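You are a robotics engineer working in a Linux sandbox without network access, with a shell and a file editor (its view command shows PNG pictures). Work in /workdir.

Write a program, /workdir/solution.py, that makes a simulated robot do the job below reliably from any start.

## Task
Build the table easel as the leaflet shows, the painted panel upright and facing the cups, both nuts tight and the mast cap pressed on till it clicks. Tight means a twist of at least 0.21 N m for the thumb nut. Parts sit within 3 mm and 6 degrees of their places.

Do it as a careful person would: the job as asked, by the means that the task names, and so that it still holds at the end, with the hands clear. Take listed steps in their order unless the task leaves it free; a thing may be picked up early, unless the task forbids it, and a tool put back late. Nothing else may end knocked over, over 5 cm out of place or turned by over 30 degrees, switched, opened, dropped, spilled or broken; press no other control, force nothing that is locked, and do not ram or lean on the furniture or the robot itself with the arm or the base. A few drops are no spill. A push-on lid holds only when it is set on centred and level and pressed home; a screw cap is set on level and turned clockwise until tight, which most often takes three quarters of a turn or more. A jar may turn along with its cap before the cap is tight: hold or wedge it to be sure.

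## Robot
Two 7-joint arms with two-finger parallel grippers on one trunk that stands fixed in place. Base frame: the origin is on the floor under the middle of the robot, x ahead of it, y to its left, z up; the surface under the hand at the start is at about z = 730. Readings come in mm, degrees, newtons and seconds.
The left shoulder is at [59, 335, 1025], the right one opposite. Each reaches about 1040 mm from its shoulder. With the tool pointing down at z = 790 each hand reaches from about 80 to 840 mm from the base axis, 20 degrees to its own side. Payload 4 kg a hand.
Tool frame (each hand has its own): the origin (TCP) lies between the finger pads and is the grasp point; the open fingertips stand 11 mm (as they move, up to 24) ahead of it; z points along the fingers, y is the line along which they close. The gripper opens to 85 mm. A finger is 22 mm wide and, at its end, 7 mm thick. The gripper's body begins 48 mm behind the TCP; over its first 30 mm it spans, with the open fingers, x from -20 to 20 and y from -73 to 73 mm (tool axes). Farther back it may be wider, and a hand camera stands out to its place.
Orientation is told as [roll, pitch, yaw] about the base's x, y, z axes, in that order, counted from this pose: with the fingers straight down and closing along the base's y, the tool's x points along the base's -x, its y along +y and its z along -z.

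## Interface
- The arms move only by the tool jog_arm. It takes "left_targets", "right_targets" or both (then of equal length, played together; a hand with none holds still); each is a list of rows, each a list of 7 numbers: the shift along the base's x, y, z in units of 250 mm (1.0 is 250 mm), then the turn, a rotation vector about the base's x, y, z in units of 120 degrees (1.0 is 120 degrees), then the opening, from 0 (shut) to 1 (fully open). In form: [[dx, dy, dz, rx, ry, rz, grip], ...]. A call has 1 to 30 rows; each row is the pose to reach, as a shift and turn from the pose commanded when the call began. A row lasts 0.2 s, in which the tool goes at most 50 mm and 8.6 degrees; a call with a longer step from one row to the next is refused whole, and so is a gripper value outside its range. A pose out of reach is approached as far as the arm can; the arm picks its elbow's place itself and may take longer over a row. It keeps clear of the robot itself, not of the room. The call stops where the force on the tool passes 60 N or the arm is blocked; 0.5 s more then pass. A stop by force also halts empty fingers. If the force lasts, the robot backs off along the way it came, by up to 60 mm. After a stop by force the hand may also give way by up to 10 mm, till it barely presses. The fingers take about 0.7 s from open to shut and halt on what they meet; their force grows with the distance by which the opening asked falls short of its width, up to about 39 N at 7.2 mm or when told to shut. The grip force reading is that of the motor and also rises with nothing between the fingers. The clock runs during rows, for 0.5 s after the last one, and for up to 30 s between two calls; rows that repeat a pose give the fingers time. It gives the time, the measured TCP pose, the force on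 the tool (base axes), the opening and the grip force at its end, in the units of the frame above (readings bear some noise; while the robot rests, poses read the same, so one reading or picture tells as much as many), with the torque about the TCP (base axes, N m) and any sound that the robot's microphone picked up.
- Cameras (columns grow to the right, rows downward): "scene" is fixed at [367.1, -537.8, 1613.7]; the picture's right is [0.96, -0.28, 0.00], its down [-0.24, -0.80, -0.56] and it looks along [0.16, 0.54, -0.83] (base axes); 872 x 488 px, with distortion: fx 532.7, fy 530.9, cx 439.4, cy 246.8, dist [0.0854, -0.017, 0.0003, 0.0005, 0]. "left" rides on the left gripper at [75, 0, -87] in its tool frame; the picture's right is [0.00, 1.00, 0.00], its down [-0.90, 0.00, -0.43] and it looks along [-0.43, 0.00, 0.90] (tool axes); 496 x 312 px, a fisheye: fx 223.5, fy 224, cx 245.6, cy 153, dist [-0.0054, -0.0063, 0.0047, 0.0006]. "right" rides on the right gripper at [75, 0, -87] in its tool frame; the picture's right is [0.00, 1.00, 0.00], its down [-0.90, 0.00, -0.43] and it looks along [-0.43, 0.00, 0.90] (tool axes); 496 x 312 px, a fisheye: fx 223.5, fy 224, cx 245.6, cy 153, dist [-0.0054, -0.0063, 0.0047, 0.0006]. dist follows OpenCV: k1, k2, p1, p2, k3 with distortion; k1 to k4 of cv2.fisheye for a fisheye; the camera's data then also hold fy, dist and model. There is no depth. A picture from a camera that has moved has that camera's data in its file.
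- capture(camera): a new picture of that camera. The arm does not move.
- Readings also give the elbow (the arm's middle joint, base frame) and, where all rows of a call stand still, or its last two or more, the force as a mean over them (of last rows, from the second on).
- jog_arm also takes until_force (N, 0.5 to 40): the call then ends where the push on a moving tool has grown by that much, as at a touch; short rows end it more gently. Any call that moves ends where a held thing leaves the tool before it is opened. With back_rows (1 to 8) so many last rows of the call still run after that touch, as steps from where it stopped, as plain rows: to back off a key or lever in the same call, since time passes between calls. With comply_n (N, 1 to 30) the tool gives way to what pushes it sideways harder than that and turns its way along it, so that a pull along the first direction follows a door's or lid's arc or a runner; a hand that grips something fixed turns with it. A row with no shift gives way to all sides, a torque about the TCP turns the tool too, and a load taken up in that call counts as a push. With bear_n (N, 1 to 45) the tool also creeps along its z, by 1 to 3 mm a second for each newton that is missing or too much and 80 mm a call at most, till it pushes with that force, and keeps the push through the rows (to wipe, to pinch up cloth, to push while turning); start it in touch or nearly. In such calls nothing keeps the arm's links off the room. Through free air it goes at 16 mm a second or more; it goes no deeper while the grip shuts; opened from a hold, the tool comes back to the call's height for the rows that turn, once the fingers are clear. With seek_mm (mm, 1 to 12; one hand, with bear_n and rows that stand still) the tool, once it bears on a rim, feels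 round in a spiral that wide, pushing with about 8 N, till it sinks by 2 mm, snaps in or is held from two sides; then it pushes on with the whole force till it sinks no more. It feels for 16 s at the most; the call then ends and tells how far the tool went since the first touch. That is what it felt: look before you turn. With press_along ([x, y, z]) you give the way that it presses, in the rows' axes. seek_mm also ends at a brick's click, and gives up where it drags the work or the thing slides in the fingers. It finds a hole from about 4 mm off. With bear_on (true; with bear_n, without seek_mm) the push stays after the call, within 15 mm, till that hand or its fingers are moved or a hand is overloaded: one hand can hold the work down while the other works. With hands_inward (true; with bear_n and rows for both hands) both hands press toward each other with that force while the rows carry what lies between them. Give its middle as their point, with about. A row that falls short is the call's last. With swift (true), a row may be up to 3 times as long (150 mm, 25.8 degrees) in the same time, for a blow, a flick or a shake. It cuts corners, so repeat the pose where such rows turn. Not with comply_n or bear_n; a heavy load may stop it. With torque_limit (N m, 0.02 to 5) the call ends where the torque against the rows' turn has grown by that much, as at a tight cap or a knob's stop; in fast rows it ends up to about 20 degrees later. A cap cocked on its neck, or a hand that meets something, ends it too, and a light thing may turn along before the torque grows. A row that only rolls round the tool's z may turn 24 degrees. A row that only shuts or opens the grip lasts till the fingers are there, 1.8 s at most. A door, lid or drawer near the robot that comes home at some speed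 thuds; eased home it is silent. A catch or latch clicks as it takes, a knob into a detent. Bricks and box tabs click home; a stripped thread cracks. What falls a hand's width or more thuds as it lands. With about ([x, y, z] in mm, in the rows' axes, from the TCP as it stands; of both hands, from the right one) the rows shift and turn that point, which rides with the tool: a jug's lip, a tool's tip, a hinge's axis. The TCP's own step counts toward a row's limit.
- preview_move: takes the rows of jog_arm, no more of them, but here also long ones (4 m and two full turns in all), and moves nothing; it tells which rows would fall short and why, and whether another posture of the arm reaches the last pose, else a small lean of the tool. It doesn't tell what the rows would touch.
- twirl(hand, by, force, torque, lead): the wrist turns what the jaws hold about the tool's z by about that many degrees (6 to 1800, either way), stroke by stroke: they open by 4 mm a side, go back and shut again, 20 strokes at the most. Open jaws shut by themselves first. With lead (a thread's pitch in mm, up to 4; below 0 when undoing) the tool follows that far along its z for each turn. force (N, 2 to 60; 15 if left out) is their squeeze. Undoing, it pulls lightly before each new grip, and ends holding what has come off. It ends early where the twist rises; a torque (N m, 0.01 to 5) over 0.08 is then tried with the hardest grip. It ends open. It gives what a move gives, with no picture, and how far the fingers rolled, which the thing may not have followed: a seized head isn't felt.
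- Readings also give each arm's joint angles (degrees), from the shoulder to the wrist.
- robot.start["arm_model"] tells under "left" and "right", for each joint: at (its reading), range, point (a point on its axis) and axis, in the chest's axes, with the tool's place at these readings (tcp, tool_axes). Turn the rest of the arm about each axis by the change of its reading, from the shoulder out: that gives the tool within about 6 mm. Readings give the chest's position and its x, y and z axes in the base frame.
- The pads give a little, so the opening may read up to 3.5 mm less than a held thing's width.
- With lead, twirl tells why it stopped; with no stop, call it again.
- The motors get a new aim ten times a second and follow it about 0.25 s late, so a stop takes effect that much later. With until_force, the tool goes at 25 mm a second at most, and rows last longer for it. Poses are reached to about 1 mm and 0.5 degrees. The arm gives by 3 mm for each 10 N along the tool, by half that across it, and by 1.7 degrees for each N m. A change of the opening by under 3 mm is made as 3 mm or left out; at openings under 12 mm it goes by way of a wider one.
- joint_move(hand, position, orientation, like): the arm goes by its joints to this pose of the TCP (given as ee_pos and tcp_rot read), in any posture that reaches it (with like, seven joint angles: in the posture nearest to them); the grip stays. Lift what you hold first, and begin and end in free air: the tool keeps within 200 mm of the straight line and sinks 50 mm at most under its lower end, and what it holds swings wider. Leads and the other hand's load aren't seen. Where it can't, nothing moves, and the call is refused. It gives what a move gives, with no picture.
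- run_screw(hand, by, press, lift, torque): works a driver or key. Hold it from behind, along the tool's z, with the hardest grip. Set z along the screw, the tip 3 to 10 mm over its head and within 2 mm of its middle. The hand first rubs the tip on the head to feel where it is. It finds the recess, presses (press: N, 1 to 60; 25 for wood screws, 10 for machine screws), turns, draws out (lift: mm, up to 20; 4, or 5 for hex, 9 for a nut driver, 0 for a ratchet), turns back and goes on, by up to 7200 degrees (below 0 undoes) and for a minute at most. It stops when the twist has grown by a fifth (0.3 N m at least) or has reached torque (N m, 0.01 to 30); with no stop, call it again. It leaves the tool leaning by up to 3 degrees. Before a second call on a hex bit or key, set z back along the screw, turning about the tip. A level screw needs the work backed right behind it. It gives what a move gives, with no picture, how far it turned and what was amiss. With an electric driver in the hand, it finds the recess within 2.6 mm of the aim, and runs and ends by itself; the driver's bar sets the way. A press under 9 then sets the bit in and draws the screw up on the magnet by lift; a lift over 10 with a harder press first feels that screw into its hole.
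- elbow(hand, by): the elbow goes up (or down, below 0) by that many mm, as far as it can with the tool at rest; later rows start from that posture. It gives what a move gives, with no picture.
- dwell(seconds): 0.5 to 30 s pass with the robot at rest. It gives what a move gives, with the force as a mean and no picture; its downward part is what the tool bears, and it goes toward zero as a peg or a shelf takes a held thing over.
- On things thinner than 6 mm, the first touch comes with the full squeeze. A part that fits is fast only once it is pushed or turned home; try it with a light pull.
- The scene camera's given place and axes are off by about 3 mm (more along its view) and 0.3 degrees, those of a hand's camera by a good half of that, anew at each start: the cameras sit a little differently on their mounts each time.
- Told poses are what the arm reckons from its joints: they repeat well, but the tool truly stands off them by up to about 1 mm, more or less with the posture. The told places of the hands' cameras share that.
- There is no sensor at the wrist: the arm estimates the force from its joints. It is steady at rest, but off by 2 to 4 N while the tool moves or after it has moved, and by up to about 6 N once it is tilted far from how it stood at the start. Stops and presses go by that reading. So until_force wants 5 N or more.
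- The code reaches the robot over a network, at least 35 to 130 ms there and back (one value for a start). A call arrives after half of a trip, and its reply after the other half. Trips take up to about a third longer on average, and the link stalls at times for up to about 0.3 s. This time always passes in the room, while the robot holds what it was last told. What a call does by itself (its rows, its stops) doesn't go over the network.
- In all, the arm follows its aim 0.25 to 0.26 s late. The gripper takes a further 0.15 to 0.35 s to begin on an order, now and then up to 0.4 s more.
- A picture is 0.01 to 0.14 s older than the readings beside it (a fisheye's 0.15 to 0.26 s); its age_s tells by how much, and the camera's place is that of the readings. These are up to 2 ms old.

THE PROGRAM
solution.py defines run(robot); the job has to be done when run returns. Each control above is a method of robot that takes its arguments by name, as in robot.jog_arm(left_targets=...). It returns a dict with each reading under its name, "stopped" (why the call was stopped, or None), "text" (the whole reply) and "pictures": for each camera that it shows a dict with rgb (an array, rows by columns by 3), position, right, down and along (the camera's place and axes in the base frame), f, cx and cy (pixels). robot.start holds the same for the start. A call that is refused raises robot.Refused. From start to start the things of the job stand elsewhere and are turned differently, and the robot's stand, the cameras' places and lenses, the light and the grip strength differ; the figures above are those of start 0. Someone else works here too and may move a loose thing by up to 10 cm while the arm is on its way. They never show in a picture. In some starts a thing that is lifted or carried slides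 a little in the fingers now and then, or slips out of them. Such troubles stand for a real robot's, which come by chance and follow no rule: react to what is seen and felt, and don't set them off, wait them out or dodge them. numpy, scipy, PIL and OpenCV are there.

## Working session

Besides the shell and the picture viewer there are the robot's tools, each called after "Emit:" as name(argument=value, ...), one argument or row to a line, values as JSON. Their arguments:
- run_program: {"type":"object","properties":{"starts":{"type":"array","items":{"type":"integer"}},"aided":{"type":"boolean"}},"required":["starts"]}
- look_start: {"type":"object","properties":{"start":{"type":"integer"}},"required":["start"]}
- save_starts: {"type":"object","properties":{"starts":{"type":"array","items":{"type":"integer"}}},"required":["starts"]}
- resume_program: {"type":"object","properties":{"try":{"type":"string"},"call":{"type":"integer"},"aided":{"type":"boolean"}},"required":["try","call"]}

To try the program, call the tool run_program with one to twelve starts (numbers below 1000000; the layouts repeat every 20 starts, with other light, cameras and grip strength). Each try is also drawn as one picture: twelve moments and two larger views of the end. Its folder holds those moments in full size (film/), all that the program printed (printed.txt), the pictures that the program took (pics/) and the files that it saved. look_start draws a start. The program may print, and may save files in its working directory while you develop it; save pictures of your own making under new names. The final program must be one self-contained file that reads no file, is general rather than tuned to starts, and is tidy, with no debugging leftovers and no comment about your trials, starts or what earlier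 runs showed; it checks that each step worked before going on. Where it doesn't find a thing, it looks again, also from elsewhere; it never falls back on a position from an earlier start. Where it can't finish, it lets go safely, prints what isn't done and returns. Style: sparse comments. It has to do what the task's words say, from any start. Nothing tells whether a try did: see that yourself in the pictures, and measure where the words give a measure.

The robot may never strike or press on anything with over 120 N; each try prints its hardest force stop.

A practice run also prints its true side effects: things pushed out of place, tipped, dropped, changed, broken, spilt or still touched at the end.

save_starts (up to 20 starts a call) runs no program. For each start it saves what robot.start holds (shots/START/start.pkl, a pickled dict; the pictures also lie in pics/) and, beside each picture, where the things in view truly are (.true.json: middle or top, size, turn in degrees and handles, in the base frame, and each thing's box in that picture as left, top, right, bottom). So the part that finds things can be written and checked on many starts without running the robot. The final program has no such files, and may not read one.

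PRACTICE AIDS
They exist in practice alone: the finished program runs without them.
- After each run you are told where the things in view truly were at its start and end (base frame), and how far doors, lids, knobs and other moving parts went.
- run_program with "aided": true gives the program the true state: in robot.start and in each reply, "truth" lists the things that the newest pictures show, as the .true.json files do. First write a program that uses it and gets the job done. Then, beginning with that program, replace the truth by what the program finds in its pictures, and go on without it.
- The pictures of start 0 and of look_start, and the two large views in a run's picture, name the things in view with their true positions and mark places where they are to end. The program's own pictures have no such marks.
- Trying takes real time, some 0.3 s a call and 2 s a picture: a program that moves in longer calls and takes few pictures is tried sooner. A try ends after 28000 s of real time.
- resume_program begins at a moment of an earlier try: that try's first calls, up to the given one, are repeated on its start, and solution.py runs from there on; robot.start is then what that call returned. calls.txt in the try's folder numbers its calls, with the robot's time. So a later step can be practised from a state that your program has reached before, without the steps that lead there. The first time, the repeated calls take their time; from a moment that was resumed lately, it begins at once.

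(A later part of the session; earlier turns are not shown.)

```bash
cd /workdir && cat ed.py && cat src/i_job.py
```

```text
def P(f): return '/workdir/src/'+[n for n in __import__('os').listdir('/workdir/src') if n.startswith(f)][0]
def sub(f,a,b,n=1):
    f=P(f); s=open(f).read(); assert s.count(a)>=1,(f,a); open(f,'w').write(s.replace(a,b) if n==0 else s.replace(a,b,n))
def cut(f,a,b,new):
    f=P(f); s=open(f).read(); i=s.index(a); j=s.index(b,i+1); open(f,'w').write(s[:i]+new+s[j:])


# ---------------------------------------------------------------- building

# The leaflet's steps: a part, and on which side of the easel it goes.
STEPS = [(kind, side) for kind, sides in (
    ('upright', SIDES), ('peg', SIDES), ('ledge', [0]), ('rail', [0]), ('washer', SIDES), ('nut', SIDES), ('mast', [0]),
    ('peg', [0]), ('panel', [0]), ('clamp', [0]), ('cap', [0]), ('cup', SIDES)) for side in sides]
SEARCH = [np.zeros(3)] + [n * r for r, k in ((.7, 4), (1.4, 6), (2.2, 9)) for n in circle(k)[np.argsort(np.arange(k) % 3, kind='stable')]]
PECKS = (0, .6, -.6, 1.2, -1.2, .3, -.3, .9, -.9, 1.7, -1.7)
# The thread's pitch, the height of a tight nut on its post, and more turning than it takes to get there.
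PITCH, SEAT, RUN = 1.2, 172., 2900.
TWIST = .25
# How far the parts that take a peg give way under a push.
GIVE = {'upright': 2., 'rail': 9.}
# Sharp-edged fits go in corner first: the corner, the tilt, where it starts beside its place and how far past that it is drawn.
CORNERS = {
    'ledge': ((-10.5, 0, 0), (0, -15, 0), (-2, 2.5, 0), (2, 0, 0)),
    'mast': ((-4.2, 7.7, -21), (-10, -14, 0), (2, -2.5, 0), (-2.5, 1.2, 0)),
    'clamp': ((-7.5, 11.5, 0), (-8, -10, 0), (-1.5, 1.5, 0), (2.5, -1.2, 0)),
    'cup': ((-19, 0, 4), (0, -8, 0), (2.2, 0, 0), (-.4, 0, 0)),
}
# How deep that corner is when the tilted part rests on the rim.
DIPS = {'ledge': 5.4, 'mast': 1.8, 'clamp': 2.3}


class Misfit(Exception):
    """A part does not go in, or its place is not to be seen."""


class Reversed(Exception):
    """A cup or the cap turns out to lie the other way round."""


class Site:
    """Where a part first meets its place (entry), where it is let go (handed), where it ends, and what guides it.

    Over the last `lead` mm before its entry it is already between other parts.
    """

    def __init__(self, kind, entry, final, guides, lead=0., rest=0.):
        self.kind, self.entry, self.final, self.guides, self.lead = kind, entry, final, guides, lead
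        self.way = unit(final[:3, 3] - entry[:3, 3])
        self.handed = shifted(final, -self.way * rest)
        self.corner, self.tilt, self.aside, self.past = np.array(CORNERS.get(kind, np.zeros((4, 3)))) @ entry[:3, :3].T
        self.track = [self.before(lead + (12 if rest else 22)), self.before(3), self.before(-16 if kind == 'ledge' else -4), self.handed]
        if kind == 'panel':
            self.track.insert(0, shifted(self.track[0], entry[:3, 0] * -45))

    def before(self, distance, aside=0.):
        # The ledge keeps what tilt its play allows, which spares the arm's reach.
        tilts = ((-100, -85, -18, -10, -6, -3.5), (0, .07, .07, .25, .45, 1)) if self.kind == 'ledge' else ((-3.5, -2), (0, 1))
        T = turned(self.entry, self.tilt * np.interp(distance, *tilts), self.entry[:3, 3] + self.corner)
        return shifted(T, aside - self.way * distance)

    def depth(self, T):
        """How far a part's leading corner has gone in."""
        return self.way @ (place(T, self.corner @ self.entry[:3, :3]) - self.entry[:3, 3] - self.corner)

    def short(self, thing):
        """How far a held part still has to go."""
        return self.way @ (self.handed[:3, 3] - thing.T[:3, 3])

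    def meets(self, thing):
        """Whether a part is in line with its place, and close to it or in it."""
        return norm(cross(thing.T[:3, 3] - self.entry[:3, 3], self.way)) < 12 and self.depth(thing.T) > -self.lead - 30


class Builder(Rig):
    def site(self, kind, side):
        def on(thing, at, depth, R=LEVEL, **more):
            final = thing.T @ pose(at, R)
            return Site(kind, final @ pose(Z * depth), final, [thing], **more)

        def across(height):
            a, b = (place(post.T, Z * height) for post in posts)
            return pose((a + b) / 2, swing(Y, (b - a) * [1, 1, 0]))

        posts = [self.fitted.get(('upright', s)) for s in SIDES]
        post, ledge, rail, mast = (self.fitted.get(key) for key in (('upright', side), ('ledge', 0), ('rail', 0), ('mast', 0)))
        if kind == 'upright':
            return on(self.base, (0, side * POST, 0), 20)
        if kind == 'peg':
            return on(post, (-10, 0, 32), -30, LYING) if side else on(rail, (13, 0, 13.2), -30, LYING.T, rest=14)
        if kind == 'ledge':
            return Site(kind, across(146), across(35.5), posts, 38)
        if kind == 'rail':
            return Site(kind, across(184), across(146), posts)
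        if kind in ('washer', 'nut'):
            guides = [post, rail] + [self.fitted.get(('washer', side))] * (kind == 'nut')
            return Site(kind, *[pose(place(post.T, Z * z)) for z in (184, 171 if kind == 'washer' else 179)], guides)
        if kind == 'mast':
            return on(rail, (0, 0, 22), 21)
        if kind == 'panel':
            return on(ledge, (-21.5, 0, 10), 10, lead=10)
        if kind == 'clamp':
            return on(mast, (0, 0, 28), 28, lead=9)
        if kind == 'cap':
            return on(mast, (0, 0, 56), 9)
        # A cup's bottom has play; only its wall, which begins higher up, fits closely.
        return on(self.base, (-80, side * 36, -8), 4, lead=4)

    def loose(self, kind):
        return [t for t in self.things if t.kind == kind and t not in self.fitted.values()]

    # ------------------------------------------------------------ keeping track

    def follow_easel(self, views, guides=()):
        """Brings the easel, and then the parts that are to guide the next one, in line with the pictures. False if it is not there."""
        parts = [self.base, *self.fitted.values()]
        poses, level = [part.T for part in parts], shifted(self.base.T, Z * (MAT + 26 - self.base.T[2, 3]))
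        update(self.base, views, self.things, doubt((.7, .7, .3), (.01, .01, .2)), doubt((4., 4., .3), (.01, .01, 2.)), level, parts[1:])
        self.follow_height(parts, views)
        if not self.shown(parts, views[-1:]):
            for part, T in zip(parts, poses):
                part.T = T
            return False
        for thing in sorted(guides, key=lambda t: t.kind == 'upright'):
            R, step = thing.T[:3, :3], next((k for k, t in self.fitted.items() if t is thing), None)
            if thing.kind == 'upright':
                self.follow_post(step[1], views)
            elif thing.kind == 'mast':
                foot = R @ (-Z * 10 - thing.shape.middle)
                update(thing, views, self.things, doubt((.6, .6, .25), (.6, .8, .6), R, foot),
                       doubt((1., 1., .3), (1., 1.2, 1.2), R, foot), self.site(*step).final)
            elif thing.kind == 'peg':
                update(thing, views, self.things, doubt((.4, .4, 1.), .5, R), doubt((.4, .4, 8.), 2., R),
                       self.site(*step).final, jumps=[thing.T @ pose(Z * -d) for d in (5, 10, 15)])
            elif thing.kind == 'panel':
                self.follow_lean(thing, views, self.things)
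            elif step:
                update(thing, views, self.things, doubt((.8, .8, .25), (.25, .25, .4)), doubt((2.5, 2.5, .4), (.7, .7, 1.)))
        return True

    def follow_height(self, parts, views):
        """In some postures a hand is higher or lower than its arm reckons. The easel is then taken where that hand sees it."""
        poses, (before, due) = [part.T for part in parts], sum(support(part, views, self.things) for part in parts)
        refine(self.base, views, self.things, (6, 4, 3, 2, 1.5, 1.5), doubt((5., 5., 3.), (.01, .01, 2.)), riders=parts[1:])
        if gap(self.base.T, poses[0])[0] < 2 or sum(support(part, views, self.things)[0] for part in parts) < before + .06 * due + 10:
            for part, T in zip(parts, poses):
                part.T = T
        else: log('   height', round(before), round(sum(support(part, views, self.things)[0] for part in parts)), round(due), offset(self.base.T, poses[0], np.zeros(3)).round(1), '%.1f' % (self.base.T[2, 3] - MAT - 26))  # dev

    def follow_post(self, side, views):
        """Measures how an upright leans. Its stud is hard to see, but keeps to the holes of what has been put over it."""
        post, due = self.fitted['upright', side], self.site('upright', side).final
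        holes = [place(self.fitted[k].T, p) for k, p in ((('rail', 0), (0, side * POST, 22)), (('washer', side), Z)) if k in self.fitted]
        foot, lean = place(due, -Z * 10), .35 if holes else 1.2
        if holes:
            post.T = due = turned(due, rotvec(swing(due[:3, 2], np.mean(holes, 0) - foot)), foot)
        near, far = (doubt((d, d, .15), turn, due[:3, :3], foot - post.middle) for d, turn in ((.4, (.3, .3, 1.)), (.6, (lean, lean, 1.5))))
        update(post, views, self.things, near, far, due)

    def shown(self, things, views):
        """False if the pictures should show the things well and do not."""
        shown = due = 0
        for thing in things:
            fit, others = Thing(thing.kind, thing.T), [t for t in self.things if t is not thing]
            refine(fit, views, others, (3, 2, 1.5), doubt(.7, .5))
            shown, due = support(fit, views, others) + (shown, due)
        log('   shown', things[0].kind, round(shown), round(due)) if shown < .5 * due else None  # dev
        return shown > .44 * due - 15

    def review(self):
        """Looks the easel over from two sides, and finds it again if it has been moved."""
        parts, views = [self.base, *self.fitted.values()], []
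        for _ in range(2):
            views += filter(None, [self.vantage(place(self.base.T, [-30, 0, 60]), 300, views)])
        if views and not self.follow_easel(views, parts[1:]):
            others = [t for t in self.things if t not in parts]
            x, y, _ = self.base.middle
            found = landmark(Chart(views, (x - 260, x + 260), (y - 300, y + 300), others, 5.), 'base', others, np.arange(-60, 61, 3.))
            change = found.T @ inv(self.base.T) if found else np.eye(4)
            for part in parts:
                part.T = squared(change @ part.T)
            self.follow_easel(views, parts[1:])
        self.note('review', views, parts)  # dev
        return views

    def follow_lean(self, panel, views, others):
        """Measures how the panel leans on its foot, and where it stands if the pictures show its face."""
        foot, (normal, across, _) = panel.T[:3, 3], panel.T[:3, :3].T
        facing = abs(unit(views[-1].T[:3, 3] - panel.middle) @ normal) > .45
        near, far = (doubt((d, d * (1 + 2 * facing), .4), (.3, lean, .7), panel.T[:3, :3], foot - panel.middle)
                     for d, lean in ((.7, 1.), (1.5, 5.)))
        jumps = [turned(righted(panel.T), across * a) for a in (-5, -2.5, 0, 2.5, 5)]
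        update(panel, views, others, near, far, jumps=jumps + [shifted(panel.T, across * 4 * s) for s in SIDES if facing])

    def face(self, panel):
        """Measures the easel with a picture of the panel's painted side, and gives that picture."""
        side = unit(-panel.T[:3, 0] - Y * .25 * sum(arm.side for arm in self.arms if arm.thing))
        view = self.vantage(panel.middle - Z * 30, 290, side=side)
        return view if view and self.follow_easel([view], [self.fitted['ledge', 0]]) else None

    def watch(self, arm):
        """The hand that holds the panel sees only its edge, so the other one looks how it hangs."""
        panel, R = arm.thing, arm.at[:3, :3]
        view = self.face(panel)
        if view:
            pinch = place(arm.at, Z * 15)
            near, far = (doubt((d, 1., d), (.3, turn, .3), R, pinch - panel.middle) for d, turn in ((1.5, 1.), (4., 7.)))
            was = panel.T  # dev
            for _ in range(3):
                jumps = [turned(panel.T, R[:, 1] * a, pinch) for a in (-16, -8, -4, 4, 8, 16)]
                moved = update(panel, [view], self.things, near, far, jumps=jumps)
                slide = offset(inv(arm.at) @ panel.T, arm.hold, place(inv(panel.T), pinch)) * [1, 0, 1, 0, 1, 0]
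                if not moved and abs(slide[4]) < 1 and abs(R[2] @ slide[:3]) < 1.8:
                    break
                arm.hold = arm.seat = nudged(arm.hold, slide, Z * 15)
                panel.T = arm.at @ arm.hold
            self.note('watch', [view], [panel, self.fitted['ledge', 0]], offset(panel.T, was, panel.shape.middle).round(1))  # dev
        self.park(self.other(arm))

    def follow_load(self, arm, view, slide=3., jolted=False):
        """Measures how the part sits in the fingers. A jolt is likely to have turned it there."""
        thing, R = arm.thing, arm.at[:3, :3]
        pinch = place(arm.at, Z * (tip(arm.plan.grip.width) - 6))
        # The hand's own camera cannot tell how a peg or a washer tilts.
        tilt = 1. if thing.kind in ('peg', 'washer') else 7.
        near = doubt((.5, .2, .5), (.3, 3. if jolted else .6, .3), R, pinch - thing.middle)
        far = doubt((slide, .2, slide), (.4, tilt, .5), R, pinch - thing.middle)
        jumps = [turned(thing.T, R[:, 1] * a, pinch) for a in (-18, -8, 8, 18) if tilt > 1]
        jumps += [shifted(thing.T, R @ n[[0, 2, 1]]) for n in (*circle(4) * 5, *circle(8) * 9) if slide > 1]
        old, hold = arm.glimpse

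        def credible(T):
            stayed, moved = (resemblance(thing.kind, old, old.tool @ hold, view, P) for P in (arm.at @ hold, T))
            log('   slip? %.2f %.2f' % (stayed, moved), offset(T, arm.at @ hold, thing.shape.middle).round(1))  # dev
            return stayed < max(.25, moved - .12) and thing.kind not in ('washer', 'panel')

        slipped = update(thing, [view], self.things, near, far, arm.at @ arm.seat, jumps=jumps, credible=credible)
        arm.hold = inv(arm.at) @ thing.T
        arm.glimpse = view, arm.hold
        if slipped or jolted:
            arm.seat = arm.hold

    # ------------------------------------------------------------ taking and letting go

    def confirm(self, thing, view):
        """Makes sure that a thing is still there, and measures its place once more."""
        seen, others = Thing(thing.kind, thing.T), [t for t in self.things if t is not thing]
        tilt = .3 if levelled(thing, others) else 2.
        if thing.kind == 'panel':
            self.follow_lean(seen, [view], others)
        else:
            update(seen, [view], others, doubt((1., 1., .4), (tilt, tilt, 1.5)), doubt((4., 4., .4), (tilt, tilt, 6.)))
        if support(seen, [view], others)[1] > 40 and merit(seen, [view], others) < .33:
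            self.note('not there', [view], [thing])  # dev
            raise Astray
        if thing.kind == 'cap' and hollowness(seen, [view]) < -.6:
            self.note('reversed', [view], [thing])  # dev
            thing.T, thing.views, thing.fallen, thing.checked = upended(seen), [view], True, False
< truncated lines 259-824 >
...T[:3, 3])

    def reseat(self, side):
        """Pushes a peg back in with a corner of the shut fingers, which also fits under the ledge."""
        peg, corners = self.fitted['peg', side], np.array(list(itertools.product((-11, 11), (-8.5, 8.5), [tip(3)])))

        def tool(R):
            site = self.site('peg', side)
            ahead = corners @ R.T @ site.way
            corner = corners[ahead > ahead.max() - 1].mean(0)
            return pose(place(site.final, -Z * 13.4) - Z * 4.5 - R @ corner, R), site.way

        room, options, run_up = self.room(None, peg), [], max(14, self.proud(side) + 6)
        for arm, a, b in itertools.product(self.arms, range(-60, 61, 15), (-70, -63, -56) if side else (0, 180)):
            R = self.base.T[:3, :3] @ (rot(Z * a) @ rot(Y * b) @ rot(Z * 180) if side else rot(X * a) @ rot(Z * b)) @ DOWN
            options.append((strain(arm, tool(R)[0]) + abs(a) / 15 + 4 * (peg.middle[1] * arm.side < -60), arm, R))
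        for cost, arm, R in sorted(options, key=lambda option: option[0]):
            touch, way = tool(R)
            ready = shifted(touch, -way * run_up)
            if cost < np.inf and room.admits(hand_balls(3), chain([backed(ready), ready, shifted(touch, way * 2)], 5), 1.5):
                self.use(arm)
                self.jaws(arm, 3)
                if self.travel(arm, backed(ready), [ready, shifted(touch, way * 8)]):
                    break
        else:
            log('   no reseat')  # dev
            return
        view, guide = self.look(arm), self.site('peg', side).guides[0]
        if self.follow_easel([view], [guide]):
            touch, way = tool(R)
            ready = shifted(touch, -way * run_up)
            self.move(arm, ready)
            self.push(arm, shifted(touch, way * GIVE[guide.kind]), 8, 2)
            peg.T = self.site('peg', side).final
            log('   reseat', arm.name, R[:, 2].round(2), bool(self.reply['stopped']), offset(arm.at, touch, np.zeros(3))[:3], arm.force)  # dev
            self.feel(arm, ready, 15)
            self.jog({arm: between(arm.aim, withdrawn(arm, arm.aim))})
            self.note('reseated', [view, self.look(arm)], [peg])  # dev

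    def overhead(self, point, lean, yaws):
        """The arms, the nearer first, with tool axes that lean so far toward the shoulder over a point."""
        for arm in sorted(self.arms, key=lambda a: norm(a.shoulder - point)):
            inward = unit((arm.shoulder - point) * [1, 1, 0])
            axes = [rot(cross(Z, inward) * lean) @ swing(-X, inward) @ rot(Z * yaw) @ DOWN for yaw in yaws]
            if arm.stretch(pose(point + Z * 20, axes[0])) < REACH:
                yield from ((arm, R) for R in axes)

    def press(self, cap):
        """Presses the cap home with the fingertips."""
        top = place(cap.T, Z * sum(cap.shape.dome))
        for arm, R in itertools.chain(*(self.overhead(top + Z * 15, lean, (0, 180)) for lean in range(0, 36, 7))):
            tool = pose(top - R[:, 2] * tip(3), R)
            self.use(arm)
            if self.travel(arm, shifted(tool, Z * 30), [tool]):
                break
        else:
            raise Failed('the cap is out of reach')
        self.jaws(arm, 3)
        for force in (15, 28, 40):
            self.move(arm, shifted(tool, Z * 10))
            self.feel(arm, shifted(tool, -Z * 20), force, 2.5)
            log('   pressed', arm.at[2, 3] - tool[2, 3], arm.force)  # dev
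            if 'snap' in self.heard:
                break
        self.move(arm, arm.within_reach(shifted(tool, Z * 40)))
        self.note('pressed', [self.look(arm)], [cap])  # dev
        if 'snap' not in self.heard:
            self.faults.append('the cap has not clicked')
        return True

    def true_up(self, panel):
        """Checks how the panel stands under the clamp, and corrects it."""
        for tries_left in (2, 1, 0):
            view = self.face(panel)
            if view:
                self.follow_lean(panel, [view], self.things)
            final = self.site('panel', 0).final
            miss = panel.middle - place(final, panel.shape.middle)
            self.note('faced', [view] * bool(view), [panel, self.fitted['ledge', 0]], miss)  # dev
            if norm(miss[:2] * [1, 1.3]) < 2.1 or not tries_left or not self.nudge(panel, final[:3, 1] @ miss):
                break
        if norm(miss[:2]) > 3:
            self.faults.append('the panel stands askew')

    def nudge(self, panel, aside):
        """Pinches the clamped panel, which stands so far aside, and leads it to its place. Tells whether it could."""
        final, room = self.site('panel', 0).final, self.room(None, panel)
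        options = [(strain(arm, final @ grip.T) + grip.cost, arm, grip) for arm in self.arms for grip in grips('panel')]
        for cost, arm, grip in sorted(options, key=lambda option: option[0]):
            tool = final @ grip.T
            if cost < np.inf and room.admits(hand_balls(22), [backed(tool, d) for d in range(0, 60, 10)], 4):
                self.use(arm)
                arm.grip = 22
                if self.travel(arm, backed(tool), [tool]):
                    break
        else:
            return False
        self.follow_easel([self.look(arm)])
        final = self.site('panel', 0).final
        tool = shifted(final, final[:3, 1] * aside) @ grip.T
        self.move(arm, backed(tool, 22))
        if not self.push(arm, tool) or gap(arm.at, tool)[0] < 2.5:
            self.jaws(arm, 0)
            # Held quite plumb, it would tip the mast back.
            final = turned(final, final[:3, 1] * -1)
            self.move(arm, final @ grip.T, touching=True)
            log('   nudged', arm.name, arm.opening, arm.force, arm.moment)  # dev
            self.jaws(arm, 22)
            panel.T = final
        self.jog({arm: between(arm.aim, withdrawn(arm, arm.aim))})
        return True

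    # ------------------------------------------------------------ the nuts

    def stroke(self, arm, q, tool, nut, degrees):
        """The poses of a turn about the nut's axis, as far as the arm can follow them, and the last posture."""
        upright = angle(tool[:3, 2], -Z) < 1
        axis, about = (-tool[:3, 2], tool[:3, 3]) if upright else (Z, nut.middle)
        n = int(np.ceil(abs(degrees) / (23 if upright else 8)))
        poses = [shifted(turned(tool, axis * a, about), Z * PITCH * a / 360) for a in np.arange(1, n + 1) * -degrees / n]
        room, balls = self.room(arm, nut), hand_balls(38)
        postures = arm.follow(q, list(itertools.takewhile(lambda T: arm.stretch(T) < REACH - 2 and room.admits(balls, [T]), poses)))
        postures = list(itertools.takewhile(lambda p: arm.slack(p) > min(7, arm.slack(q) - .5), postures))
        return poses[:len(postures)], postures[-1] if postures else q

    def turn(self, arm, nut, degrees, torque=.3):
        """Turns the held nut clockwise. Tells how far it went and whether it stopped at the torque."""
        poses = self.stroke(arm, arm.q, arm.aim, nut, degrees)[0]
        if not poses:
            return 0., False
        steps = [arm.aim] + poses
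        before = arm.moment  # dev
        stopped = self.jog({arm: poses}, True, torque_limit=torque)
        k = min(range(len(steps)), key=lambda i: gap(steps[i], arm.at)[1])
        went = k * gap(*steps[:2])[1]
        log('   turn %.0f of %.0f' % (went, len(poses) * gap(*steps[:2])[1]), bool(stopped), before, arm.moment, arm.force, arm.at[:3, 3], arm.opening)  # dev
        return went, bool(stopped)

    def wrench(self, nut):
        """The arm, its first pose and the length of the longest strokes with which it can turn a nut."""
        for lean, sweep in ((0, 300), (0, 200), (7, 160), (7, 120), (14, 120), (14, 90), (21, 90), (21, 60), (28, 60)):
            for arm, R in self.overhead(nut.middle, lean, (0, 180) if lean else range(0, 360, 20)):
                tool = turned(pose(place(nut.T, Z * 8.5) - R[:, 2] * (tip(27) - 4), R), Z * sweep / 2, nut.middle)
                q = arm.route(arm.q, arm.aim, backed(tool, 25), hand_balls(38), self.room(arm, nut), [tool])[1]
                if q is not None and len(self.stroke(arm, q, tool, nut, sweep)[0]) * (8 if lean else 23) >= sweep:
                    log('   wrench', arm.name, lean, sweep)  # dev
                    return arm, tool, sweep
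        raise Failed('a nut is out of reach')

    def tighten(self, nut, post):
        """Runs a nut down stroke by stroke, and goes on till the hardest grip turns it no farther."""
        self.use(min(self.arms, key=lambda a: norm(a.shoulder - nut.middle)))
        arm, first, sweep = self.wrench(nut)
        self.use(arm)
        arm.grip, total, stops = 38, 0., 0
        self.reach(arm, backed(first, 25))
        self.push(arm, first)
        for _ in range(70):
            self.jaws(arm, 0)
            went, stopped = self.turn(arm, nut, sweep)
            total, stops = total + went, stops + 1 if stopped and went < 100 else 0
            sink = min(PITCH * went / 360, nut.T[2, 3] - post.T[2, 3] - SEAT)
            nut.T, first = shifted(nut.T, -Z * sink), shifted(first, -Z * sink)
            self.jaws(arm, 38)
            back = self.stroke(arm, arm.q, arm.aim, nut, -went)[0]
            self.jog({arm: [shifted(T, Z * (first[2, 3] - T[2, 3])) for T in back] + [first]})
            if total > RUN or stops > (1 if total > .7 * RUN else 5):
                break
        nut.T = shifted(nut.T, Z * (post.T[2, 3] + SEAT - nut.T[2, 3]))
        if not self.snug(arm, nut, sweep):
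            self.faults.append('a nut was not felt to be tight')
        self.jog({arm: between(arm.aim, withdrawn(arm, arm.aim))})
        self.note('tight', [self.look(arm)], [nut], total)  # dev
        return True

    def snug(self, arm, nut, sweep):
        """Gives a nut its last twist. Tells whether that was felt."""
        if angle(arm.aim[:3, 2], -Z) < 1:
            self.jog({arm: self.stroke(arm, arm.q, arm.aim, nut, sweep / 2)[0] or [arm.aim]})
            for _ in range(12):
                reply = self.robot.twirl(hand=arm.name, by=120, force=60, torque=TWIST)
                self.read(reply)
                arm.aim = arm.at
                log('   twirl', [l for l in reply['text'].split('\n') if l.startswith(('fingers', 'strokes', 'stopped'))])  # dev
                if 'twist' in (reply['stopped'] or ''):
                    self.jaws(arm, 38)
                    return True
            self.jaws(arm, 38)
            return False
        first, felt = arm.aim, 0
        for _ in range(8):
            self.jaws(arm, 0)
            went, stopped = self.turn(arm, nut, min(sweep, 64), TWIST)
            self.jaws(arm, 38)
            self.jog({arm: self.stroke(arm, arm.q, arm.aim, nut, -went)[0] + [first]})
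            felt += stopped
            if felt > 2:
                return True
        return False

    def draw_near(self):
        """Draws a base that stands at the end of the arms' reach a little closer, by its two recesses."""
        base, way = self.base, -self.base.T[:3, 0]
        if all(min(arm.stretch(pose(place(base.T, [0, s * POST, 200]), DOWN)) for arm in self.arms) < REACH for s in SIDES):
            return
        room, hull = Room([t for t in self.things if t not in (self.mat, base)]), place(base.T, base.shape.hull + Z * 9)
        shift = max(itertools.takewhile(lambda d: not d or not room.touches(hull + way * d, np.full(len(hull), 8.)), range(0, 41, 5)))
        hook = pose((-80, 0, tip(65) - 5), DOWN)
        arm = min(self.arms, key=lambda a: a.stretch(base.T @ hook))
        self.use(arm)
        arm.grip = 65
        if shift > 10 and self.travel(arm, backed(base.T @ hook), [base.T @ hook]):
            self.follow_easel([self.look(arm)])
            tool = base.T @ hook
            self.move(arm, backed(tool, 15))
            if not self.push(arm, tool):
                self.feel(arm, shifted(tool, way * (shift + 9)), 20)
                base.T = shifted(base.T, way * max(way @ (arm.at[:3, 3] - tool[:3, 3]) - 9, 0))
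                self.move(arm, shifted(arm.aim, -way * 5))
            self.move(arm, backed(arm.aim))
            self.review()

    def prepare(self):
        """Fetches the parts that would be hard to reach behind the finished easel."""
        for thing in list(self.things):
            x, y, _ = place(inv(self.base.T), thing.middle)
            if thing.kind in KIT and x > 40 and abs(y) < 190:
                with contextlib.suppress(Failed):
                    self.persist(self.restage, lambda: thing)

    def build(self):
        self.survey()
        for thing in self.things:
            thing.views = self.views
        self.note('survey', self.views[2:], [])  # dev
        self.views = []
        self.prepare()
        self.draw_near()
        for step in STEPS:
            if step[0] in SKIP or step in SKIP: continue  # dev
            self.fit(step)
            self.views = []
            for side in SIDES if step[0] == 'cap' else ():
                self.spare(self.reseat, side)
        self.spare(self.true_up, self.fitted['panel', 0])
        views = self.review()
        for thing in self.fitted.values():
            if not self.shown([thing], views) and not self.present(thing, views[-1]):
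                self.faults.append(f'the {thing.kind} is not seen in its place')
            elif thing.kind == 'cup' and openness(thing, views) < -.4:
                self.faults.append('a cup stands upside down')
            if thing.kind == 'cup': log('   open %.2f' % openness(thing, views))  # dev

    def leave(self):
        """Puts down what is still held and takes the hands away."""
        for arm in self.arms if self.mat else ():
            for action in (self.put_back, self.escape):
                with contextlib.suppress(Failed, Astray, self.robot.Refused):
                    if arm.thing:
                        action(arm)
            with contextlib.suppress(Failed, self.robot.Refused):
                self.park(arm)


def describe(way, start, final):  # dev
    def one(T): return '(z%s x%s s%.0f)' % (T[:3, 2].round(1), T[:3, 0].round(1), way.arm.stretch(T))  # dev
    return ' '.join([way.arm.name, 'w%g' % way.grip.width, str(way.grip.spot), 'c%.1f' % way.grip.cost, one(start @ way.taken), one(final @ way.given), str(np.round(way.gapes))])  # dev
# dev
# dev
SKIP = ()  # dev
def run(robot):
    exec(open('/workdir/trial.py').read(), globals(), dict(robot=robot))  # dev
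    builder = Builder(robot)
    try:
        builder.build()
    except Exception as reason:
        log('EXC', __import__('traceback').format_exc())  # dev
        left = dict.fromkeys(kind for kind, side in STEPS if (kind, side) not in builder.fitted)
        builder.faults.append(f'{reason}; still to fit: {", ".join(left) or "nothing"}')
    builder.leave()
    log('END', builder.reply['t'], builder.faults)  # dev
    for fault in builder.faults:
        print('Not done:', fault)
```

```bash
cd /workdir && for f in probe lower_ledge check_pegs proud fit spare persist; do awk -v f="def $f\\\\(" '$0 ~ f {p=1; print; next} p && /^    def /{exit} p' src/i_job.py; done; grep -n -A16 "^class Thing" src/d_view.py; grep -n "probe\|self.tighten\|check_pegs\|lower_ledge" src/i_job.py
```

```text
    def probe(self, arm, site, depth, aside):
        """Pushes a peg so far into its hole. The loose easel yields before much is felt, so a picture has to tell if it went."""
        for force in (6, 8, 9):
            before = arm.force  # dev
            stopped = self.feel(arm, site.before(-depth, aside) @ inv(arm.hold), force, 2)
            view = self.look(arm)
            given = self.yielded(site, view, min(depth, 14))
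            self.note('probe', [view], [arm.thing, *site.guides], stopped, 'depth %.1f/%.1f yield %.1f' % (site.depth(arm.thing.T), depth, given), arm.force - before)  # dev
            if site.depth(arm.thing.T) - given > depth - (7 if site.guides[0].kind == 'rail' else 4):
                return True
            if not stopped or given > 2:
                break
        return False

    def lower_ledge(self, arm, site):
        """The ledge shakes the posts on its way down. If that has cost it a peg, it is lifted off again."""
        self.slide_home(arm, Site('ledge', site.entry, site.final, site.guides, rest=45), 0.)
        view = None
        with contextlib.suppress(Blocked):
            view = self.see_pegs()
        with contextlib.suppress(Blocked):
            self.park(self.other(arm))
        if view and min(merit(self.fitted['peg', side], [view], self.things) for side in SIDES) < .12:
            self.redone.add(('ledge', 0))
            for T in (site.before(-18), shifted(site.before(-12), Z * 16)):
                self.push(arm, T @ inv(arm.hold), 12, 5)
                log('   lifted', site.depth(arm.thing.T), arm.force)  # dev
            raise Misfit

    def check_pegs(self):
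        """Makes sure that the pegs which are to bear the ledge have stayed in."""
        view = self.see_pegs()
        for side in SIDES if view else ():
            if not self.vouch(('peg', side), view) or self.proud(side) > 5:
                self.fit(('peg', side))
                self.redone.discard(('ledge', 0))

    def proud(self, side):
        """How far a fitted peg was last seen to stand out of its seat."""
        site = self.site('peg', side)
        return site.way @ (site.final[:3, 3] - self.fitted['peg', side].T[:3, 3])

    def fit(self, step):
        def choose():
            if step in self.fitted:
                return self.fitted[step]
            if not self.loose(step[0]):
                missing = Thing(step[0], self.mat.T)
                missing.fallen = True
                self.recover(missing)
            final = self.site(*step).final
            return min(self.loose(step[0]), key=lambda t: norm(t.middle - final[:3, 3]) - 100 * (t.T[:3, 2] @ final[:3, 2]))

        def attempt(thing):
            if step in self.fitted:
                return True
            if thing.kind == 'ledge':
                self.check_pegs()
            track = self.site(*step).track
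            way = plan(self.arms, self.room(None, thing), thing, track)
            if not way:
                for arm in self.arms:
                    self.park(arm, np.abs(arm.q - arm.home).max() > .15)
                way = plan(self.arms, self.room(None, thing), thing, track, 120 if thing.kind == 'panel' else 40)
            if not way and thing.kind == 'washer':
                way = plan(self.arms, self.room(None, thing), thing, track, options=pinches(thing))
            if not way:
                self.restage(thing, track)
                return False
            log('plan', step, describe(way, thing.T, track[-1]))  # dev
            self.take(thing, way)
            self.heard = ''
            try:
                self.insert(way.arm, step)
                self.engage(way.arm, step)
            except Astray:
                # A part that slips out at its very place may well stay there, if a little behind the hand.
                if not self.site(*step).meets(thing):
                    raise
                log('   slipped in place %.1f' % self.site(*step).depth(thing.T))  # dev
                thing.T = shifted(thing.T, -self.site(*step).way * 6)
            except Misfit:
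                log('misfit')  # dev
                self.retreat(way.arm, step)
                self.put_back(way.arm)
                self.inspect(thing, 1)
                self.review()
                return False
            self.finish(way.arm, step)
            return step in self.fitted

        self.persist(attempt, choose)
        if step[0] == 'peg' and self.proud(step[1]) > 3:
            self.spare(self.reseat, step[1])
        if step[0] == 'nut':
            self.persist(lambda nut: self.tighten(nut, self.fitted['upright', step[1]]), choose)
            # The last twist turns the whole easel a little.
            with contextlib.suppress(Blocked):
                self.review()
        if step[0] == 'cap' and 'snap' not in self.heard:
            self.persist(self.press, choose)

    def spare(self, action, *arguments):
        """Carries out a finishing touch, whose failure does not end the job."""
        try:
            self.unwind()
            action(*arguments)
        except Blocked as reason:
            self.faults.append(str(reason))
            self.leave()

    def persist(self, action, choose):
        """Repeats an action till it tells that it is done, and finds the chosen part again if it goes astray."""
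        for _ in range(8):
            thing = choose()
            try:
                self.unwind()
                if action(self.examined(thing)):
                    return
            except Astray:
                for arm in self.arms:
                    if arm.thing:
                        self.escape(arm)
                self.recover(thing)
            except (Blocked, Reversed):
                log('blocked')  # dev
                self.leave()
        raise Failed(f'the {thing.kind} could not be put in place')

160:class Thing:
161-    def __init__(self, kind, T):
162-        self.kind, self.shape, self.T = kind, SHAPES[kind], T
163-        self.views, self.checked, self.fallen = [], False, False
164-
165-    @property
166-    def middle(self):
167-        return place(self.T, self.shape.middle)
168-
169-    def outline(self, view, others=()):
170-        """The part of the shape's outline that the view should show, in the thing's axes."""
171-        outline = self.shape.outline(place(inv(self.T), view.T[:3, 3]))
172-        world = place(self.T, outline[0])
173-        keep = view.shows(view.project(world))
174-        keep[keep] = view.clear(world[keep], [t for t in others if t is not self])
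175-        return [column[keep] for column in outline]
176-
475:                if all(self.probe(arm, site, depth, aside) for depth in (11, site.depth(site.handed) + 1)):
488:                        self.lower_ledge(arm, site)
550:    def probe(self, arm, site, depth, aside):
557:            self.note('probe', [view], [arm.thing, *site.guides], stopped, 'depth %.1f/%.1f yield %.1f' % (site.depth(arm.thing.T), depth, given), arm.force - before)  # dev
667:                self.check_pegs()
705:            self.persist(lambda nut: self.tighten(nut, self.fitted['upright', step[1]]), choose)
721:    def check_pegs(self):
729:    def lower_ledge(self, arm, site):
```

View /workdir/tmp/b.png

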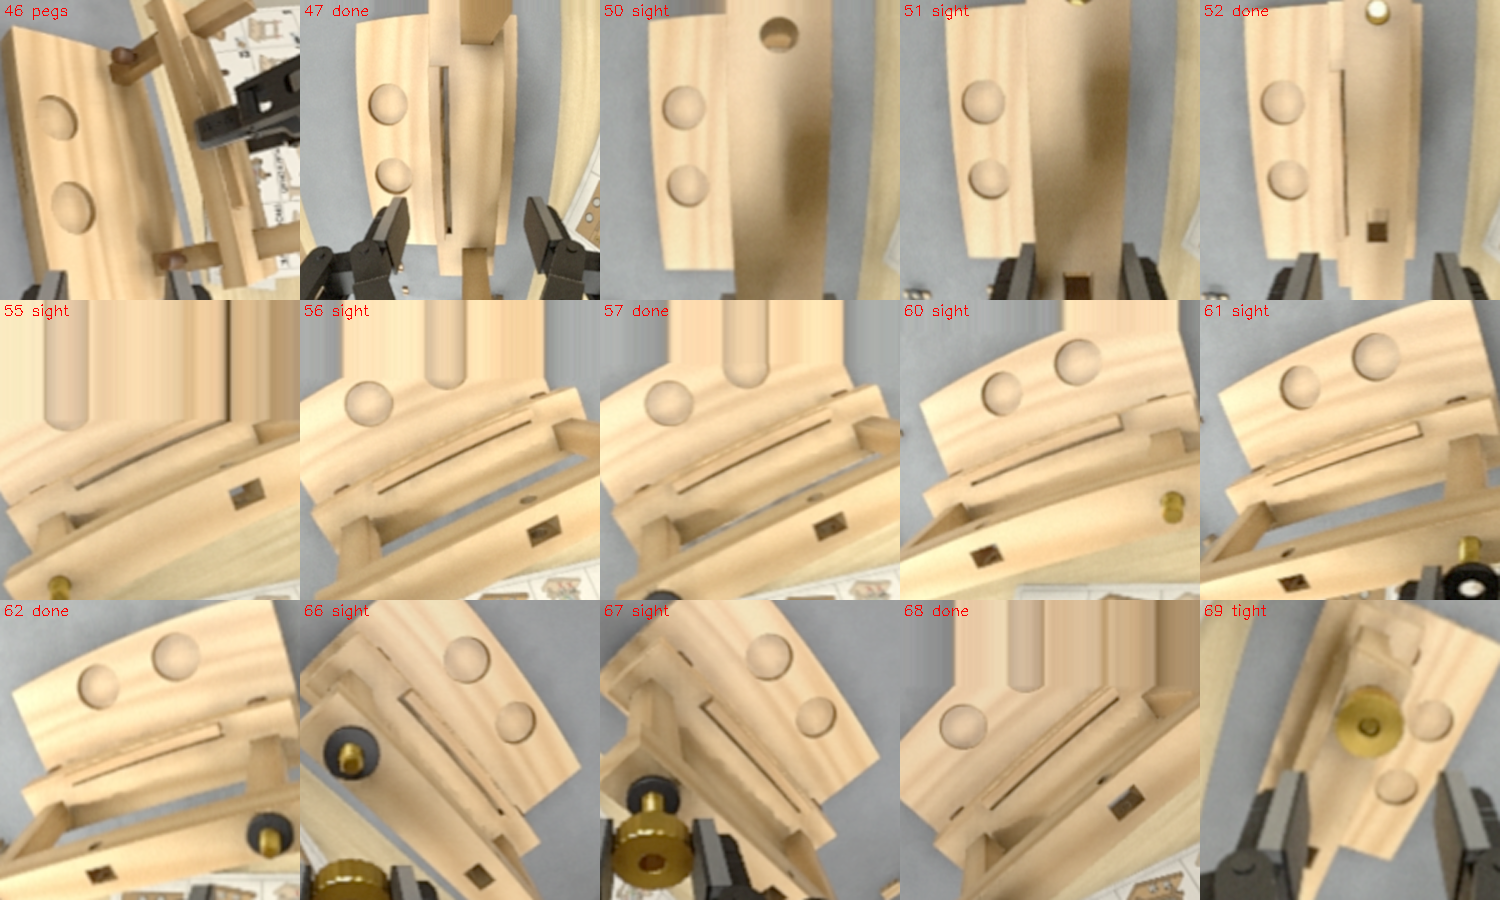

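```bash
cd /workdir && for f in engage see_pegs vouch yielded finish retreat slide_home examined; do awk -v f="def $f\\\\(" '$0 ~ f {p=1; print; next} p && /^    def /{exit} p' src/i_job.py; done
```

```text
    def engage(self, arm, step):
        """Starts a nut on its thread, or the cap on its pin, before it is let go."""
        if step[0] == 'nut':
            self.turn(arm, arm.thing, 90)
        if step[0] == 'cap' and 'snap' not in self.heard:
            self.feel(arm, shifted(arm.aim, -Z * 7), 10, 1.5)
            log('   pushed', self.site(*step).short(arm.thing), arm.force)  # dev

    def see_pegs(self):
        """Measures the pegs that are to bear the ledge, and gives the picture."""
        pegs, busy = [self.fitted['peg', side] for side in SIDES], sum(arm.side for arm in self.arms if arm.thing)
        for distance, rise in ((250, 1), (280, .3), (330, 1)) if busy else ((200, 1), (250, 1)):
            view = self.vantage(place(self.base.T, [-50, 0, 25]), distance, side=unit(Z * rise - X - Y * busy / 2))
            if view and self.follow_easel([view], pegs):
                self.note('pegs', [view], pegs, unit(view.T[:3, 3] - self.base.T[:3, 3]), [self.proud(s) for s in SIDES])  # dev
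                return view

    def vouch(self, step, view):
        """Whether a fitted part is in its place. If it is not, it is looked for and counts as loose again."""
        thing = self.fitted[step]
        if not self.present(thing, view):
            # A part that turns up nowhere else is merely hard to see.
            with contextlib.suppress(Lost):
                due, thing.fallen = thing.T, True
                self.recover(thing)
                if norm(thing.middle - place(due, thing.shape.middle)) < 4:
                    thing.T = due
                else:
                    del self.fitted[step]
        return step in self.fitted

    def yielded(self, site, view, most):
        """How far a peg's hole has given way, by a picture."""
        guide = site.guides[0] if site.guides[0].kind == 'rail' else self.base
        others = [t for t in self.things if t is not guide]
        fits = [Thing(guide.kind, shifted(guide.T, site.way * d)) for d in np.arange(-1, most + 2, 2)]
        for fit in fits:
            refine(fit, [view], others, (5, 3, 2, 1.5), doubt((1.5, 1.5, .4), (.5, 1.5, 1.), self.base.T[:3, :3], site.entry[:3, 3] - guide.middle))
        best = max(fits, key=lambda fit: np.dot(support(fit, [view], others), (1, -.3)))
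        return site.way @ ((best.T @ inv(guide.T) @ site.entry)[:3, 3] - site.entry[:3, 3])

    def finish(self, arm, step):
        thing, kind = arm.thing, step[0]
        try:
            self.let_go(arm, self.site(*step))
        finally:
            thing.T = shifted(self.site(*step).final, -Z * 3 * (kind == 'washer'))
            self.fitted[step] = thing
        view = self.look(arm)
        was = thing.T  # dev
        self.follow_easel([view], [thing])
        self.note('done', [view], [thing], offset(thing.T, was, thing.shape.middle).round(1))  # dev
        if self.vouch(step, view) and kind == 'cup':
            self.check_cup(step, [view])

    def retreat(self, arm, step):
        """Draws the held part back the way it came."""
        site = self.site(*step)
        for T in site.track[-3::-1]:
            if site.depth(T) < site.depth(arm.thing.T):
                self.feel(arm, T @ inv(arm.hold), 15, 5)

    def slide_home(self, arm, site, aside):
        """Pushes a part on to its seat. Tells whether it is in far enough to be let go."""
        thing, length = arm.thing, site.depth(site.handed)
        for force in (7, 10, 11, 12):
            start = site.depth(thing.T)
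            depths = np.r_[np.arange(start + 4, length - 2, 5), length - .5, length + 1]
            self.jog({arm: [site.before(-d, aside) @ inv(arm.hold) for d in depths]}, True, until_force=force)
            off = thing.T[:3, 3] - site.final[:3, 3] + site.way * site.short(thing)  # dev
            log('   home', bool(self.reply['stopped']), 'left %.1f' % site.short(thing), 'off', off.round(1), arm.force, arm.moment)  # dev
            if site.short(thing) < (5.5 if thing.kind == 'cap' else 2.5):
                return True
            if site.depth(thing.T) < 5 or force > 7 and site.depth(thing.T) < start + 3.5:
                break
            # The force reading is unsteady, so a stop is tried again.
            self.jog({arm: [shifted(arm.aim, -site.way * 1.5)]}, True)
        # A part that only binds in the fingers sinks home by itself, the rail once it is past the studs' steps.
        return site.depth(thing.T) > {'panel': 6.5, 'rail': 14}.get(thing.kind, min(6, .4 * length))

    def examined(self, thing):
        doubtful = thing.fallen or thing.kind in ('nut', 'cap', 'cup') or not levelled(thing, self.things)
        if doubtful and not thing.checked and thing.kind != 'panel':
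            self.inspect(thing, 1 if thing.T[2, 2] > .98 and not thing.fallen else 2)
        thing.checked = True
        return thing
```

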